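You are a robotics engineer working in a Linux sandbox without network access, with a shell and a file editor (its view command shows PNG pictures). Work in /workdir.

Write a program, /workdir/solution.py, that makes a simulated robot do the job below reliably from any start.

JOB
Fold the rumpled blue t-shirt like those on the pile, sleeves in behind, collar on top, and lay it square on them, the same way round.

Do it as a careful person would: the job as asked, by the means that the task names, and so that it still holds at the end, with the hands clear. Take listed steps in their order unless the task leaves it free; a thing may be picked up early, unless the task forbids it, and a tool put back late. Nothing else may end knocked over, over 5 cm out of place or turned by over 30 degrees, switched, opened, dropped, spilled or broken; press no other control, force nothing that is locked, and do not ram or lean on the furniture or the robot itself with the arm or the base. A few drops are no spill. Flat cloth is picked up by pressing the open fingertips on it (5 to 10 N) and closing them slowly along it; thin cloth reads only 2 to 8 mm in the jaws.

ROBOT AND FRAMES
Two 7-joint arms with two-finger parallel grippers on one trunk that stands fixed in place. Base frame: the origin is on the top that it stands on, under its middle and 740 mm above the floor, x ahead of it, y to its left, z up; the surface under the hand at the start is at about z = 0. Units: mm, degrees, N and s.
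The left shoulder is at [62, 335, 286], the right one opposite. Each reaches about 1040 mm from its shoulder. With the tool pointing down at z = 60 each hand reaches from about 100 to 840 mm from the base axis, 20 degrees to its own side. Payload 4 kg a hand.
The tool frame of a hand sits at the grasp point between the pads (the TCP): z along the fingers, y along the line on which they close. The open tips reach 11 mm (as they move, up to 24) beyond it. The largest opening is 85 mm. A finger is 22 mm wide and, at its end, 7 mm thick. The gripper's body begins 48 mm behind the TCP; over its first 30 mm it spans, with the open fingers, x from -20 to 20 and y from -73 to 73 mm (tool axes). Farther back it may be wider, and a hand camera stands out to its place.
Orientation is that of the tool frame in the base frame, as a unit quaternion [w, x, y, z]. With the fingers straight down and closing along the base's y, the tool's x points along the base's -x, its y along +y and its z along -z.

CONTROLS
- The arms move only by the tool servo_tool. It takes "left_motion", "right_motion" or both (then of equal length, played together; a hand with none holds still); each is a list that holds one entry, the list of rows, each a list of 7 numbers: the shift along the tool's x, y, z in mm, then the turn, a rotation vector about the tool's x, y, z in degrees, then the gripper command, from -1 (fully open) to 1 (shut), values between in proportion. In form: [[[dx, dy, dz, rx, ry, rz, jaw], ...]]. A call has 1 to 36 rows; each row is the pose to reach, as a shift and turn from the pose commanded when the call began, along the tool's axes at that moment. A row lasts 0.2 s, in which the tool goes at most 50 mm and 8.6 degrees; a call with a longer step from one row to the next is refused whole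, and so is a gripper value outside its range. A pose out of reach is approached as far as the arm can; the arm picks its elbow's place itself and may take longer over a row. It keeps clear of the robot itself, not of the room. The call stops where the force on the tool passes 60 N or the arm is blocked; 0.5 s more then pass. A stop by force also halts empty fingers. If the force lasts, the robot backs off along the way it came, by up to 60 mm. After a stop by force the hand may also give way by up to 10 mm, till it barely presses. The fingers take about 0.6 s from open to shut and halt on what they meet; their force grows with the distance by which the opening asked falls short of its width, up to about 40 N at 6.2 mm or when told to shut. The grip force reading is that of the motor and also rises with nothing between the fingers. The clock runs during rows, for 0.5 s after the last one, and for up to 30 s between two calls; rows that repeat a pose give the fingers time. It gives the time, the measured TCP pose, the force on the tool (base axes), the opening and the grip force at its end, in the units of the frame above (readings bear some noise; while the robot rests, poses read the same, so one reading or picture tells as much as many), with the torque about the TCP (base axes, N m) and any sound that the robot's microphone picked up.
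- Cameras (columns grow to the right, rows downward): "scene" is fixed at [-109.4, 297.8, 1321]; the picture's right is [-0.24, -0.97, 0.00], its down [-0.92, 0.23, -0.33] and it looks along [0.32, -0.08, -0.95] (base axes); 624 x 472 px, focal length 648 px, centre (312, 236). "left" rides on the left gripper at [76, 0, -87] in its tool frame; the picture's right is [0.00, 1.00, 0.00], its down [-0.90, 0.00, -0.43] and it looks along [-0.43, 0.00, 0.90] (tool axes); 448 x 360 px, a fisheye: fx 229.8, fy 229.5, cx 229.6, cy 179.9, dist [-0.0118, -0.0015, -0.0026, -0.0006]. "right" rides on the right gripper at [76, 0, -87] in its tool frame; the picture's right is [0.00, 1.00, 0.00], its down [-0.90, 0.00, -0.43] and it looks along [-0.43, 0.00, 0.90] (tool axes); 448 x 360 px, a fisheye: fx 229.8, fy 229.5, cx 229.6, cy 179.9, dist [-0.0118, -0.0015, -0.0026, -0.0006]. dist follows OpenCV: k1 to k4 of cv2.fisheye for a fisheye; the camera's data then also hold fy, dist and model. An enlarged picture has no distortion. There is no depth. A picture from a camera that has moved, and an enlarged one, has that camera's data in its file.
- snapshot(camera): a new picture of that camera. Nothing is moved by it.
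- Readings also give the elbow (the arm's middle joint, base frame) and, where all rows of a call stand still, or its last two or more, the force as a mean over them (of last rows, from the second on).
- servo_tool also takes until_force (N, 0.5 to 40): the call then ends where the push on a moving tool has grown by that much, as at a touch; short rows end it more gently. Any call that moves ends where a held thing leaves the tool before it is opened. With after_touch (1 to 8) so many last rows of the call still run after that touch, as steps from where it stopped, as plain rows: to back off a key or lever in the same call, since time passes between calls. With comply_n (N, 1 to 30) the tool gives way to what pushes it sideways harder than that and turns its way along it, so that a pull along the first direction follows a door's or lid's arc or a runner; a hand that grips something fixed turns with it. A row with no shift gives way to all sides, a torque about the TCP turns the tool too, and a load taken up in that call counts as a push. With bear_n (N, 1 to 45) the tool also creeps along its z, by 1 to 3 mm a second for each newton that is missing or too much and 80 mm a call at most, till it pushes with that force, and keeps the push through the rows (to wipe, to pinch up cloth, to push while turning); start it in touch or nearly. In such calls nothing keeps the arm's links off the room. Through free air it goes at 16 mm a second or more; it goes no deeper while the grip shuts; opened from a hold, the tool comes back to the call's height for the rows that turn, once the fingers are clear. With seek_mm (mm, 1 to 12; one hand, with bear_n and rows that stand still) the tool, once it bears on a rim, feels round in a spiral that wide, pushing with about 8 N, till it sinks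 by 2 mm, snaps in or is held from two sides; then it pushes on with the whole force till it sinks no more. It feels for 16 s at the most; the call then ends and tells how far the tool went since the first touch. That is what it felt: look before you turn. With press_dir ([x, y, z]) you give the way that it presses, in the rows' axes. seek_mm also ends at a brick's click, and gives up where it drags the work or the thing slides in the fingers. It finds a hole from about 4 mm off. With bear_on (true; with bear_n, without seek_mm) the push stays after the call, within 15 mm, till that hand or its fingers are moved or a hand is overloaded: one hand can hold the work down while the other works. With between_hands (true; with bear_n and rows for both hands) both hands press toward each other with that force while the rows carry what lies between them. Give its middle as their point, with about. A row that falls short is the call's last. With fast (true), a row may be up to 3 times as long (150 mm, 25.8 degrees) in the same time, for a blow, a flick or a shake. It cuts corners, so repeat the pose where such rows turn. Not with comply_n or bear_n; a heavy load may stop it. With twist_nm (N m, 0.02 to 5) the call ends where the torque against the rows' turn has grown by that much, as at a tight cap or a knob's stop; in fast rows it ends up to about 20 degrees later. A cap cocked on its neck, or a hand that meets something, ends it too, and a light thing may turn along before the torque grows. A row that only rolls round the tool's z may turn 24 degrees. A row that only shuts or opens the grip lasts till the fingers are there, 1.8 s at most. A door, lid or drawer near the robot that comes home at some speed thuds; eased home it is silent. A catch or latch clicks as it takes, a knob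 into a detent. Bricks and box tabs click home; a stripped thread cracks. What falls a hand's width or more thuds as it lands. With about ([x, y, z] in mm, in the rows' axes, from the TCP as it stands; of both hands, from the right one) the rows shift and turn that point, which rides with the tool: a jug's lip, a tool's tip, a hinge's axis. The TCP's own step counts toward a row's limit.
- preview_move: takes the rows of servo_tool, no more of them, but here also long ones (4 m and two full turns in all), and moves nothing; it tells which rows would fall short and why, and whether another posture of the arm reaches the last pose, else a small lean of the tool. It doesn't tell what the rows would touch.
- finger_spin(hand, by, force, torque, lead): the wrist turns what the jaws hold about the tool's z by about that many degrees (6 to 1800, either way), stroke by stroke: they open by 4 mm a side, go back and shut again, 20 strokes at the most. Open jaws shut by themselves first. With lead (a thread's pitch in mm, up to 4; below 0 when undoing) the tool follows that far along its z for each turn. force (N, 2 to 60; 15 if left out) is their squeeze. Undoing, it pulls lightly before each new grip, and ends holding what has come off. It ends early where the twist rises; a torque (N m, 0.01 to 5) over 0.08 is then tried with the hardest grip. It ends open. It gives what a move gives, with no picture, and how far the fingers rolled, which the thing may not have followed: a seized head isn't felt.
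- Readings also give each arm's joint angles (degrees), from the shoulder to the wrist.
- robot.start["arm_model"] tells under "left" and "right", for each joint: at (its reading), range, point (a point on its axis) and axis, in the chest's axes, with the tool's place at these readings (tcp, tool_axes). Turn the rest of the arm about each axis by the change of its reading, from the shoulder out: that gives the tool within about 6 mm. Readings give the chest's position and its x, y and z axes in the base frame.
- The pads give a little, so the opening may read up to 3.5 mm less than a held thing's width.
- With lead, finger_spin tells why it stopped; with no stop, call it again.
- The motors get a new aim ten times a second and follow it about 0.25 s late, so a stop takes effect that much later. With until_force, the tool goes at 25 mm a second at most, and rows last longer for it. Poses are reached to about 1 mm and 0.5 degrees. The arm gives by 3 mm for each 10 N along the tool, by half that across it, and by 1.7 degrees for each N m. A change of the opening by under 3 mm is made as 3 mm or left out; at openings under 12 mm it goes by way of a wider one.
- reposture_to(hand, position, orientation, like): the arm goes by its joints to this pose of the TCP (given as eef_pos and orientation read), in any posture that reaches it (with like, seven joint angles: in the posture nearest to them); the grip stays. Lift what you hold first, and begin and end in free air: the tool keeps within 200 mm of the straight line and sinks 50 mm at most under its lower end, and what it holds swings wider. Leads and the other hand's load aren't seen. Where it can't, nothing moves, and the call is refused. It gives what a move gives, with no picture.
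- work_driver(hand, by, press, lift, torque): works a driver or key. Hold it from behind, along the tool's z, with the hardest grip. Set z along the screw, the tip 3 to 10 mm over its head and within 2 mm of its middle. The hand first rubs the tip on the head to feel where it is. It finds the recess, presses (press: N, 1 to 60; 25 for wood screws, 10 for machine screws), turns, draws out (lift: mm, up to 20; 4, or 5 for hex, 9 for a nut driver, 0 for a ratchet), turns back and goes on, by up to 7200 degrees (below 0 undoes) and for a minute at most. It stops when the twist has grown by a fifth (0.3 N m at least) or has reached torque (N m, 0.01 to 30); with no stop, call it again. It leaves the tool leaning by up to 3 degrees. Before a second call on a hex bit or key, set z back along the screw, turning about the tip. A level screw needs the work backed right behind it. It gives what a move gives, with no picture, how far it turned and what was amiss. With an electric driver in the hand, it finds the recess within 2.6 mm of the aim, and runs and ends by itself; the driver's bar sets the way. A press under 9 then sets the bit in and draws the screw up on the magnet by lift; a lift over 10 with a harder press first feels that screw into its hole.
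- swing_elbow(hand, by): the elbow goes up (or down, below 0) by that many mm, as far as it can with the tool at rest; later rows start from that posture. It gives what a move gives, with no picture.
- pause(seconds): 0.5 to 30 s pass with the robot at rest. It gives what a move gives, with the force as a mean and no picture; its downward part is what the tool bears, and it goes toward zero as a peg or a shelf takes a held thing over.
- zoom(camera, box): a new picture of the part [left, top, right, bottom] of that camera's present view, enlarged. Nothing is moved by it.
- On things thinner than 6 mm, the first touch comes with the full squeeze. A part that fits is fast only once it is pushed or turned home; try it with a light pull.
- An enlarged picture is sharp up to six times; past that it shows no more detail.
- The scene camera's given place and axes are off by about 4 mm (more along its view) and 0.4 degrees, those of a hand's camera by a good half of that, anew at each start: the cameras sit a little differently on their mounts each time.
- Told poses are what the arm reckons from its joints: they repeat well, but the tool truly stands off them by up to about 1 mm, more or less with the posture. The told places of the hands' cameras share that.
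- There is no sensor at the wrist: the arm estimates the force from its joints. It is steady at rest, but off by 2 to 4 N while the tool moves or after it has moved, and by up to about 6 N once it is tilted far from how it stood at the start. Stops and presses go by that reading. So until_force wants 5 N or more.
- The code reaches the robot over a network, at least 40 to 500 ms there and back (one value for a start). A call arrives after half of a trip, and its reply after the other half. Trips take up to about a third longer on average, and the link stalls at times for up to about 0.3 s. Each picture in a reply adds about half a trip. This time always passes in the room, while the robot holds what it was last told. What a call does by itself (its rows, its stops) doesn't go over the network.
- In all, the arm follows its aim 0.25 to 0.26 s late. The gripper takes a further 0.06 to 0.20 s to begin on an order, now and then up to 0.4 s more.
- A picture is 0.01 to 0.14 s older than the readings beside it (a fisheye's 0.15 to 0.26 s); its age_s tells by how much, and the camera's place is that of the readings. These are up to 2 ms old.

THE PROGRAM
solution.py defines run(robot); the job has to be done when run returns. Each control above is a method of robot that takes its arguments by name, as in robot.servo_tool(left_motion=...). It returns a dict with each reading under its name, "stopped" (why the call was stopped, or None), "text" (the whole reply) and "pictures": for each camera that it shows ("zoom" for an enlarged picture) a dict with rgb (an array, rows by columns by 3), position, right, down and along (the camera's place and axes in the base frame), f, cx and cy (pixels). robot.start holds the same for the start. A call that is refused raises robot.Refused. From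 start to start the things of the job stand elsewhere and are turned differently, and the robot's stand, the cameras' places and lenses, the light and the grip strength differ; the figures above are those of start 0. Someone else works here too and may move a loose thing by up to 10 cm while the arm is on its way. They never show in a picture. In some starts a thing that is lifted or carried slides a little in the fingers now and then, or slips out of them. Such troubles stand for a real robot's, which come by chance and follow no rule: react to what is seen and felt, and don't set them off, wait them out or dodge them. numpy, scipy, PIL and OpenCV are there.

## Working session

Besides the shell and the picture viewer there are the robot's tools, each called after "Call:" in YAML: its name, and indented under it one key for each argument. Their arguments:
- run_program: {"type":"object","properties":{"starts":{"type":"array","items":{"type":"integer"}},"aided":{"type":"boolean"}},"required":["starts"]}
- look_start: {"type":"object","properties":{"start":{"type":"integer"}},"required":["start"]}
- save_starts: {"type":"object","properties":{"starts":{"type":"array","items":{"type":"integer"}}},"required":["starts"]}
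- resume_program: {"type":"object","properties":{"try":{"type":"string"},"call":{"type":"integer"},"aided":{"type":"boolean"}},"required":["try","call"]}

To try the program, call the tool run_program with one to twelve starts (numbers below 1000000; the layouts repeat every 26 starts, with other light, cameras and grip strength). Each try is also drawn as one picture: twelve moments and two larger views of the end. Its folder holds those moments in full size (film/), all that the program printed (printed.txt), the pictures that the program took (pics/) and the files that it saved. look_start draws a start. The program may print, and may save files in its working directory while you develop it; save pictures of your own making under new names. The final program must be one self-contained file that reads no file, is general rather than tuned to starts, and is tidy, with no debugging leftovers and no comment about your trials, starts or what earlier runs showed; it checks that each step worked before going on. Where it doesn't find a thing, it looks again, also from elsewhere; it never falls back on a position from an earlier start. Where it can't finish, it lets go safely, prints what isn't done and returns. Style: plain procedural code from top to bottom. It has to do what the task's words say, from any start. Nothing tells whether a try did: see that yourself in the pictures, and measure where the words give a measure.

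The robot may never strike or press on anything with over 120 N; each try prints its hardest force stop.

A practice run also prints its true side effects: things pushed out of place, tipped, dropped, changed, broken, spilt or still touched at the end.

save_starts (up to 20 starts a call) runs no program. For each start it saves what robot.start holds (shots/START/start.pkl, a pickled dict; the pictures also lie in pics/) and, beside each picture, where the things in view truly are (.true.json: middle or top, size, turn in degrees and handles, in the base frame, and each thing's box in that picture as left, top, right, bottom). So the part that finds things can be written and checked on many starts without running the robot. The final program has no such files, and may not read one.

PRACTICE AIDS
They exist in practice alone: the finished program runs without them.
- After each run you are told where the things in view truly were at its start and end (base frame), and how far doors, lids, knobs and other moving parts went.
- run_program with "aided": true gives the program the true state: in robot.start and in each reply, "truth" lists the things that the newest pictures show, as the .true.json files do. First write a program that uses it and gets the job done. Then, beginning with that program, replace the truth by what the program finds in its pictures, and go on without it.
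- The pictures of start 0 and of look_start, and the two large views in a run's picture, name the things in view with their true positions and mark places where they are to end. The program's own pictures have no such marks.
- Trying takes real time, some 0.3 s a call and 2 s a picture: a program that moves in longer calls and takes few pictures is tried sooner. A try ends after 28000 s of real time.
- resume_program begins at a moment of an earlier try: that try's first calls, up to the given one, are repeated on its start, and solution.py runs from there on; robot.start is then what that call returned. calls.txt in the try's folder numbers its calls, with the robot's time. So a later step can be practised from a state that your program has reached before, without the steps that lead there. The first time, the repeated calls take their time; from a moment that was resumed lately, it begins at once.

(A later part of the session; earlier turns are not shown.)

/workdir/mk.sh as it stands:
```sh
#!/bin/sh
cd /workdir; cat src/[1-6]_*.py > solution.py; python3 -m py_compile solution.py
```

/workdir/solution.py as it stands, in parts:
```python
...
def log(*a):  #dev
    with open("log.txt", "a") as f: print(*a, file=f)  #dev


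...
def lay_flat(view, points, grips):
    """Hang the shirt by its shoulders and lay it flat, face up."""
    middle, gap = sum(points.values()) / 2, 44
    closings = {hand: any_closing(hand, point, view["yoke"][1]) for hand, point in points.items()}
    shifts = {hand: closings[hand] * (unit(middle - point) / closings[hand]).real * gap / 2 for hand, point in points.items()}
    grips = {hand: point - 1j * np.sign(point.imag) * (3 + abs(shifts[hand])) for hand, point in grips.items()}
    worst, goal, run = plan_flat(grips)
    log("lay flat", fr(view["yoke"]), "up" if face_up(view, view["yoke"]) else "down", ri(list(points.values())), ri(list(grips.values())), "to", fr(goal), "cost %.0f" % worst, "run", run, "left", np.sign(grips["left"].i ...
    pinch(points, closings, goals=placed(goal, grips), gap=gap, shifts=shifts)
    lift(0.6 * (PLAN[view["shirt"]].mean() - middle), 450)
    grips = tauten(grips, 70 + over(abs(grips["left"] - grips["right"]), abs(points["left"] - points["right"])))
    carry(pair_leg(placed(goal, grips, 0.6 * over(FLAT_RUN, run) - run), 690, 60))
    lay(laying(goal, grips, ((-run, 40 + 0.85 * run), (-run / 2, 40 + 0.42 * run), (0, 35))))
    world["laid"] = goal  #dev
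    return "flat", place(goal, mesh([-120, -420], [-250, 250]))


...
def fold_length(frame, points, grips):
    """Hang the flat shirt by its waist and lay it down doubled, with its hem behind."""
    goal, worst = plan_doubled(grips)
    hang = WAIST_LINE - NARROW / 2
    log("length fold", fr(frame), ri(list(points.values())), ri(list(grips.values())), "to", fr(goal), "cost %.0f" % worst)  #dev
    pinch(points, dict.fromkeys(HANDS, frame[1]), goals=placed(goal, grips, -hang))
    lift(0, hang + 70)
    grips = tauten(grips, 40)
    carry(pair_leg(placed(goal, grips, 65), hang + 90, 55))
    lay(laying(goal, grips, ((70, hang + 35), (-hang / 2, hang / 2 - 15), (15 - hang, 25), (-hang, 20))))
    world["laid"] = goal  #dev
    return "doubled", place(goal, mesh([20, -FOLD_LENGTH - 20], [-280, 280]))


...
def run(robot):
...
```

View /workdir/view/a.png

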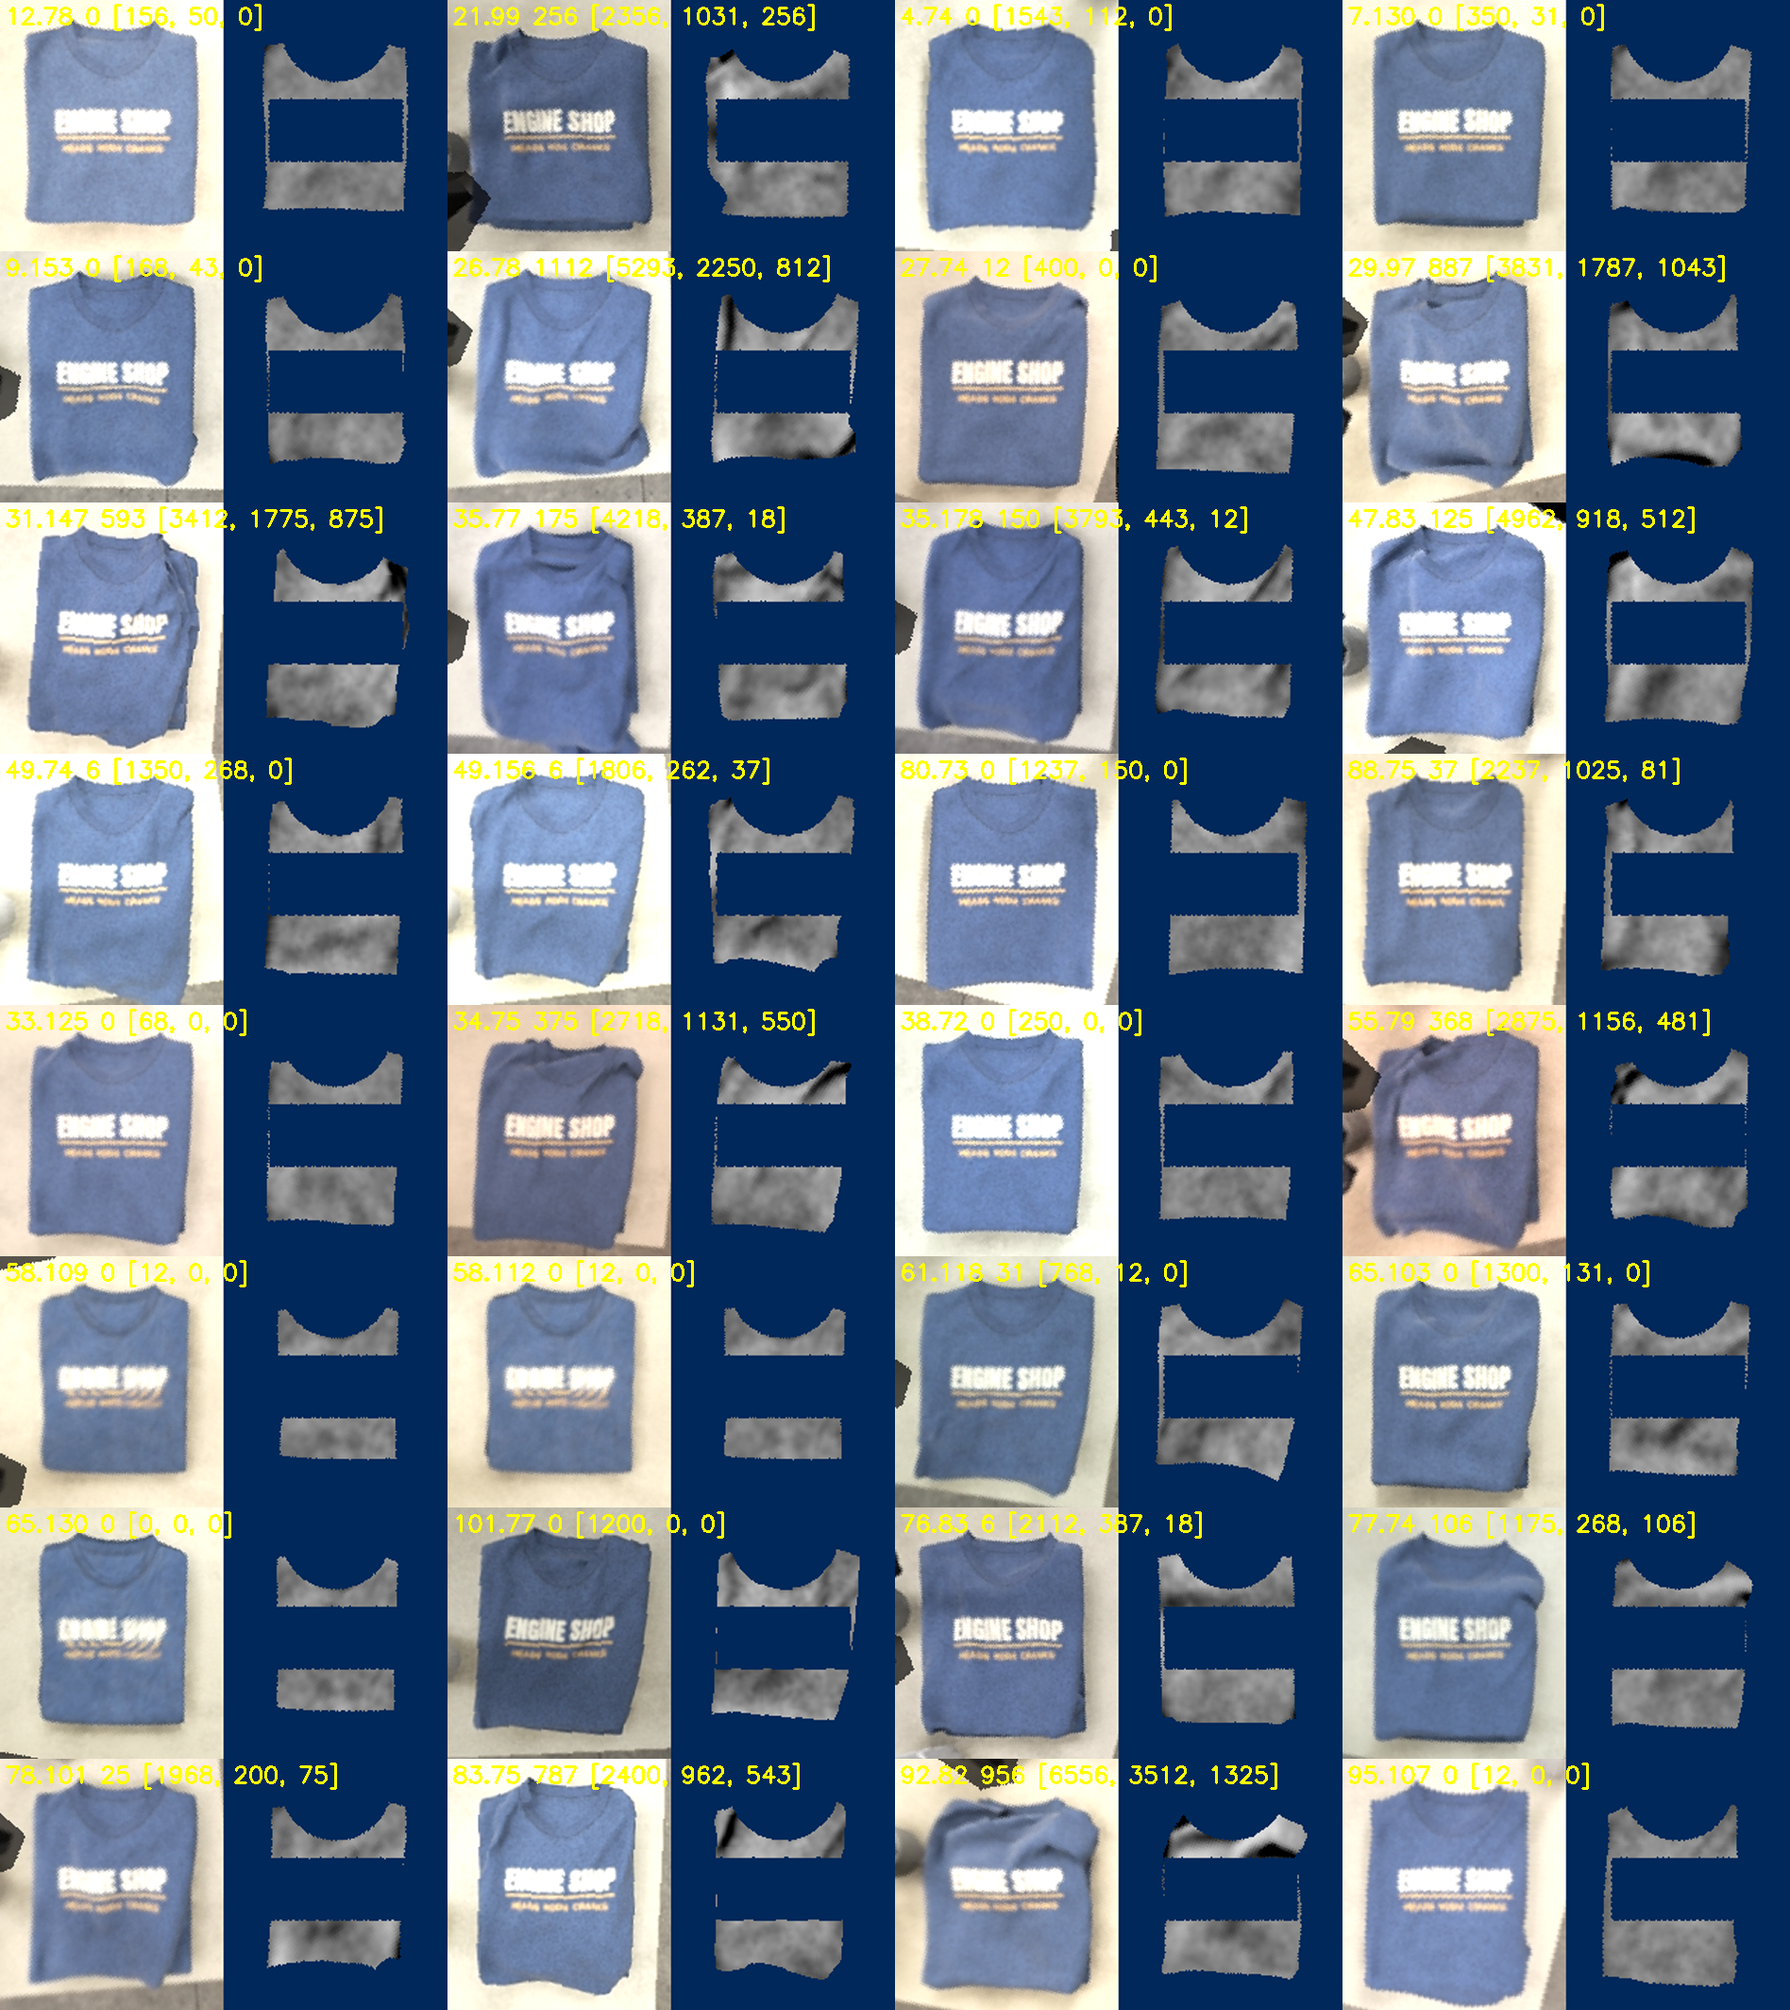

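```bash
cd /workdir && grep -h "^WAIST_LINE" runs/01[6-9]_start*/solution.py | sort | uniq -c; python3 - <<'E'
import re,glob
for f in sorted(glob.glob('/workdir/runs/01[6-9]_start*/log.txt')):
    src=open(f.replace('log.txt','solution.py')).read()
    m=re.search(r'WAIST_LINE[^=\n]*= (\d+)',src); W=int(m.group(1)) if m else 0
    route=pr=lf=ex=sides=taut=None
    for l in open(f):
        if l.startswith('lay flat'): route=l.split()[3]; run=re.search(r'run (\d+)',l); run=run and run.group(1)
        if l.startswith('print'): pr=l.split()[2:]
        if l.startswith('expected flat'): ex=l.strip().split(' ',3)[3]; prf=pr
        if l.startswith('waist'): sides=l.split()[1]
        if l.startswith('length fold'): lf=l.split()[4],l.split()[-1]
        if l.startswith('taut'): taut=l.split()[1:4]
        if l.startswith('lengths') and lf:
            L=int(l.split()[1]); print(f.split('/')[3][1:3]+'.'+f.split('start')[1].split('/')[0],W,route,run,prf,ex[-22:],sides,lf,''.join(taut),'L-W',L-W,l.split()[3] if 'skew' in l else ''); lf=None
E
```

```text
     12 WAIST_LINE, NEAR_LINE, FAR_LINE = 349, 149, 172
     12 WAIST_LINE, NEAR_LINE, FAR_LINE = 351, 149, 162
     24 WAIST_LINE, NEAR_LINE, FAR_LINE = 354, 149, 162
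16.0 349 down None ['931', '[-18,18]', '[-93,91]', '0.29'] None ('[17,16]', 6) [246,176] ('[[0,223],[0,-153]]', '144') 409from374, L-W 43 -9.7
16.12 349 down None ['1083', '[-18,18]', '[-99,97]', '-0.30'] 7]', 19) ('[6,24]', 0) [234,214] ('[[0,211],[0,-191]]', '204') 447from412, L-W 2 1.0
16.21 349 up None ['1015', '[-18,17]', '[-99,97]', '0.33'] None ('[15,12]', 1) [237,216] ('[[0,214],[0,-193]]', '136') 440from405, L-W 5 -0.9
16.23 349 down None ['1009', '[-19,18]', '[-101,90]', '-0.34'] None ('[9,27]', 1) [235,208] ('[[0,212],[0,-185]]', '331') 432from397, L-W 9 0.0
16.4 349 down None ['929', '[-18,17]', '[-89,98]', '0.36'] None ('[8,17]', 4) [239,201] ('[[0,216],[0,-178]]', '50') 428from393, L-W 13 1.9
16.5 349 down None ['1042', '[-18,18]', '[-100,92]', '-0.31'] None ('[-7,24]', 2) [241,208] ('[[0,218],[0,-185]]', '327') 441from406, L-W 19 2.3
16.5 349 down None ['955', '[-17,17]', '[-100,93]', '-0.33'] None ('[-6,-23]', 1) [246,182] ('[[0,223],[0,-159]]', '274') 416from381, L-W 56 -3.5
16.7 349 down None ['992', '[-17,17]', '[-98,95]', '-0.32'] None ('[15,30]', 5) [246,197] ('[[0,223],[0,-174]]', '128') 436from401, L-W 4 1.4
16.9 349 down None ['1009', '[-18,17]', '[-96,96]', '0.30'] None ('[-1,-12]', 0) [246,207] ('[[0,223],[0,-184]]', '214') 442from407, L-W 8 1.1
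17.26 354 down 480 ['140', '0.87'] None ('[18,-19]', 0) [242,201] ('[[0,219],[0,-178]]', '144') 432from397, L-W 9 -0.4
17.27 354 down 430 ['140', '0.81'] None ('[15,-3]', 1) [246,194] ('[[0,223],[0,-171]]', '109') 426from391, L-W 17 -1.1
17.29 354 down 480 ['140', '0.90'] None ('[-8,-1]', 0) [209,232] ('[[0,186],[0,-209]]', '201') 429from394, L-W 18 1.3
17.31 354 down 430 ['140', '0.88'] None ('[9,-24]', -1) [246,195] ('[[0,223],[0,-172]]', '303') 431from396, L-W 7 -1.3
17.35 354 down 430 ['140', '0.86'] None ('[5,-13]', 0) [241,196] ('[[0,218],[0,-173]]', '216') 429from392, L-W 22 -0.5
17.35 354 down 430 ['140', '0.87'] None ('[15,-11]', 0) [244,202] ('[[0,221],[0,-179]]', '219') 439from404, L-W 15 -3.5
17.46 354 down 380 ['182', '0.79'] None ('[19,-33]', -2) [246,210] ('[[0,223],[0,-187]]', '330') 447from412, L-W 2 -4.5
17.47 354 down 480 ['140', '0.87'] None ('[-1,24]', 2) [238,211] ('[[0,215],[0,-188]]', '139') 438from403, L-W 17 -1.1
17.49 354 down 430 ['140', '0.90'] None ('[4,-8]', 0) [239,205] ('[[0,216],[0,-182]]', '326') 432from396, L-W 13 -1.2
17.49 354 down 430 ['182', '0.79'] None ('[24,-2]', 1) [233,204] ('[[0,210],[0,-181]]', '320') 423from388, L-W 8 -0.6
17.80 354 down 560 ['140', '0.90'] None ('[-15,22]', 0) [229,228] ('[[0,206],[0,-205]]', '32') 446from411, L-W 16 -2.3
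17.88 354 down 560 ['140', '0.91'] None ('[-10,3]', 0) [236,216] ('[[0,213],[0,-193]]', '20') 441from405, L-W 9 0.2
18.33 354 up 430 ['140', '0.89'] None ('[11,-15]', -1) [211,241] ('[[0,188],[0,-202]]', '26') 431from395, L-W 4 0.2
18.34 354 down 480 ['140', '0.85'] None ('[-6,-11]', 3) [246,191] ('[[0,223],[0,-168]]', '76') 421from386, L-W 23 -0.7
18.38 354 down 430 ['140', '0.91'] None ('[21,20]', 3) [233,202] ('[[0,210],[0,-179]]', '184') 430from395, L-W 2 -0.6
18.55 354 down 430 ['140', '0.90'] None ('[-2,16]', 3) [233,209] ('[[0,210],[0,-186]]', '215') 432from397, L-W 17 -2.5
18.55 354 up 380 ['140', '0.91'] None ('[19,25]', 2) [246,222] ('[[0,215],[0,-199]]', '208') 452from417, L-W 12 1.0
18.57 354 down 430 ['182', '0.78'] None ('[18,20]', 2) [230,203] ('[[0,207],[0,-180]]', '388') 422from387, L-W 18 -1.6
18.57 354 up 380 ['140', '0.91'] None ('[20,-14]', -1) [221,229] ('[[0,198],[0,-206]]', '0') 437from402, L-W 11 2.4
18.58 354 down 380 ['140', '0.89'] None ('[-6,5]', -1) [235,221] ('[[0,212],[0,-198]]', '564') 448from413, L-W -6 0.8
18.61 354 up 380 ['140', '0.90'] None ('[12,21]', 3) [236,200] ('[[0,213],[0,-177]]', '111') 427from392, L-W -5 -2.3
18.65 354 up 430 ['140', '0.87'] None ('[2,11]', 1) [201,243] ('[[0,178],[0,-220]]', '57') 440from405, L-W 11 -1.1
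18.75 354 down 430 ['182', '0.86'] None ('[21,10]', 2) [238,199] ('[[0,215],[0,-176]]', '342') 424from389, L-W 2 0.0
19.101 351 down 380 ['182', '0.81'] None ('[22,-11]', -1) [232,200] ('[[0,209],[0,-177]]', '337') 419from386, L-W 13 0.0
19.76 351 down 480 ['140', '0.91'] None ('[-4,14]', 1) [246,220] ('[[0,223],[0,-197]]', '165') 456from421, L-W 13 0.4
19.77 351 down 430 ['140', '0.91'] None ('[9,15]', 2) [246,205] ('[[0,223],[0,-182]]', '128') 439from404, L-W 14 0.3
19.78 351 up 430 ['140', '0.91'] 2]', 10) ('[9,3]', -1) [214,235] ('[[0,191],[0,-212]]', '14') 436from401, L-W -2 0.6
19.79 351 down 430 ['140', '0.80'] None ('[11,-19]', 0) [246,196] ('[[0,223],[0,-173]]', '127') 432from397, L-W 43 -5.7
19.81 351 up 380 ['140', '0.91'] None ('[20,9]', 1) [214,246] ('[[0,191],[0,-223]]', '304') 447from412, L-W 1 1.4
19.83 351 down 380 ['182', '0.83'] None ('[21,13]', 0) [227,205] ('[[0,204],[0,-182]]', '374') 422from387, L-W 6 -1.7
19.84 351 down 380 ['182', '0.82'] None ('[16,4]', 0) [233,220] ('[[0,210],[0,-197]]', '565') 444from409, L-W 0 -2.3
19.92 351 down 430 ['140', '0.90'] None ('[3,27]', 4) [239,206] ('[[0,216],[0,-183]]', '168') 434from399, L-W 21 -0.6
19.95 351 down 560 ['210', '0.89'] None ('[32,3]', 2) [219,240] ('[[0,196],[0,-217]]', '35') 447from412, L-W 9 -0.2
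19.98 351 down 380 ['140', '0.86'] None ('[13,30]', 4) [235,219] ('[[0,212],[0,-196]]', '354') 441from407, L-W -3 -0.2
```

```bash
cd /workdir && python3 - <<'E'
import re,glob
for f in sorted(glob.glob('/workdir/runs/01[6-9]_start*/log.txt')):
    sf=L=None
    for l in open(f):
        if l.startswith('lengths'): L=l.split()[1],(l.split()[3] if 'skew' in l else '')
        if l.startswith('side fold'): sf=l.split()[3:5]
        if l.startswith('taut') and sf: t=l.split()[1:4]
        if l.startswith('final') and sf: print(f.split('/')[3][1:3]+'.'+f.split('start')[1].split('/')[0],L,sf,t,l.strip().replace('np.float64','')); sf=None
E
```

```text
16.12 ('351', '1.0') ['1', 'left'] ['257', 'from', '251,'] final ('[-3,-1]', (1.3))
16.21 ('354', '-0.9') ['1', 'left'] ['258', 'from', '251,'] final None
16.4 ('362', '1.9') ['1', 'left'] ['261', 'from', '242,'] final ('[-1,-2]', (0.6))
16.7 ('353', '1.4') ['1', 'left'] ['254', 'from', '245,'] final ('[5,7]', (2.8))
16.9 ('357', '1.1') ['1', 'left'] ['252', 'from', '246,'] final ('[-9,-14]', (-3.9))
17.26 ('363', '-0.4') ['1', 'left'] ['251', 'from', '243,'] final ('[-3,6]', (1.2)) past 13 sticks 12
17.27 ('371', '-1.1') ['1', 'left'] ['244', 'from', '237,'] final ('[-1,-9]', (1.7)) past 15 sticks 4
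17.29 ('372', '1.3') ['1', 'left'] ['243', 'from', '234,'] final ('[-3,-19]', (-3.3)) past 22 sticks 21
17.31 ('361', '-1.3') ['1', 'left'] ['255', 'from', '246,'] final ('[5,21]', (3.7)) past 23 sticks 18
17.35 ('376', '-0.5') ['1', 'left'] ['239', 'from', '230,'] final ('[-7,-7]', (-1.8)) past 70 sticks 5
17.35 ('369', '-3.5') ['1', 'left'] ['243', 'from', '237,'] final ('[-10,0]', (0.6)) past 31 sticks 16
17.47 ('371', '-1.1') ['1', 'left'] ['245', 'from', '237,'] final ('[8,1]', (0.6)) past 12 sticks 5
17.49 ('367', '-1.2') ['1', 'left'] ['249', 'from', '241,'] final ('[1,-6]', (0.3)) past 63 sticks 35
17.49 ('362', '-0.6') ['1', 'left'] ['252', 'from', '237,'] final ('[-1,-4]', (0.8)) past 14 sticks 15
17.80 ('370', '-2.3') ['-1', 'left'] ['243', 'from', '231,'] final ('[2,21]', (1.2)) past 17 sticks 12
17.88 ('363', '0.2') ['1', 'left'] ['254', 'from', '244,'] final ('[7,-15]', (-0.2)) past 11 sticks 10
18.33 ('358', '0.2') ['1', 'left'] ['232', 'from', '226,'] final ('[9,6]', (1.4)) past 11 sticks 11 creases 0
18.34 ('377', '-0.7') ['1', 'left'] ['238', 'from', '219,'] final ('[11,7]', (4.3)) past 14 sticks 8 creases 381
18.38 ('356', '-0.6') ['1', 'left'] ['243', 'from', '224,'] final ('[4,-10]', (0.3)) past 4 sticks 5 creases 0
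18.55 ('371', '-2.5') ['1', 'left'] ['223', 'from', '216,'] final ('[3,2]', (-1.9)) past 30 sticks 23 creases 368
18.61 ('349', '-2.3') ['1', 'left'] ['235', 'from', '222,'] final ('[1,-1]', (3.0)) past 16 sticks 22 creases 31
18.65 ('365', '-1.1') ['1', 'left'] ['242', 'from', '232,'] final ('[9,6]', (1.8)) past 6 sticks 5 creases 0
19.101 ('364', '0.0') ['1', 'left'] ['245', 'from', '226,'] final ('[7,14]', (5.6)) past 12 sticks 10 creases 0
19.76 ('364', '0.4') ['1', 'left'] ['228', 'from', '223,'] final ('[7,-9]', (-1.4)) past 10 sticks 5 creases 6
19.77 ('365', '0.3') ['1', 'left'] ['232', 'from', '224,'] final ('[18,10]', (3.3)) past 11 sticks 7 creases 106
19.78 ('349', '0.6') ['1', 'left'] ['250', 'from', '231,'] final ('[-3,4]', (0.7)) past 5 sticks 16 creases 25
19.83 ('357', '-1.7') ['1', 'left'] ['247', 'from', '238,'] final ('[-1,6]', (2.7)) past 12 sticks 9 creases 787
19.92 ('372', '-0.6') ['1', 'left'] ['215', 'from', '204,'] final ('[5,5]', (0.7)) past 10 sticks 11 creases 975
19.95 ('360', '-0.2') ['1', 'left'] ['234', 'from', '226,'] final ('[10,2]', (3.0)) past 23 sticks 12 creases 0
```

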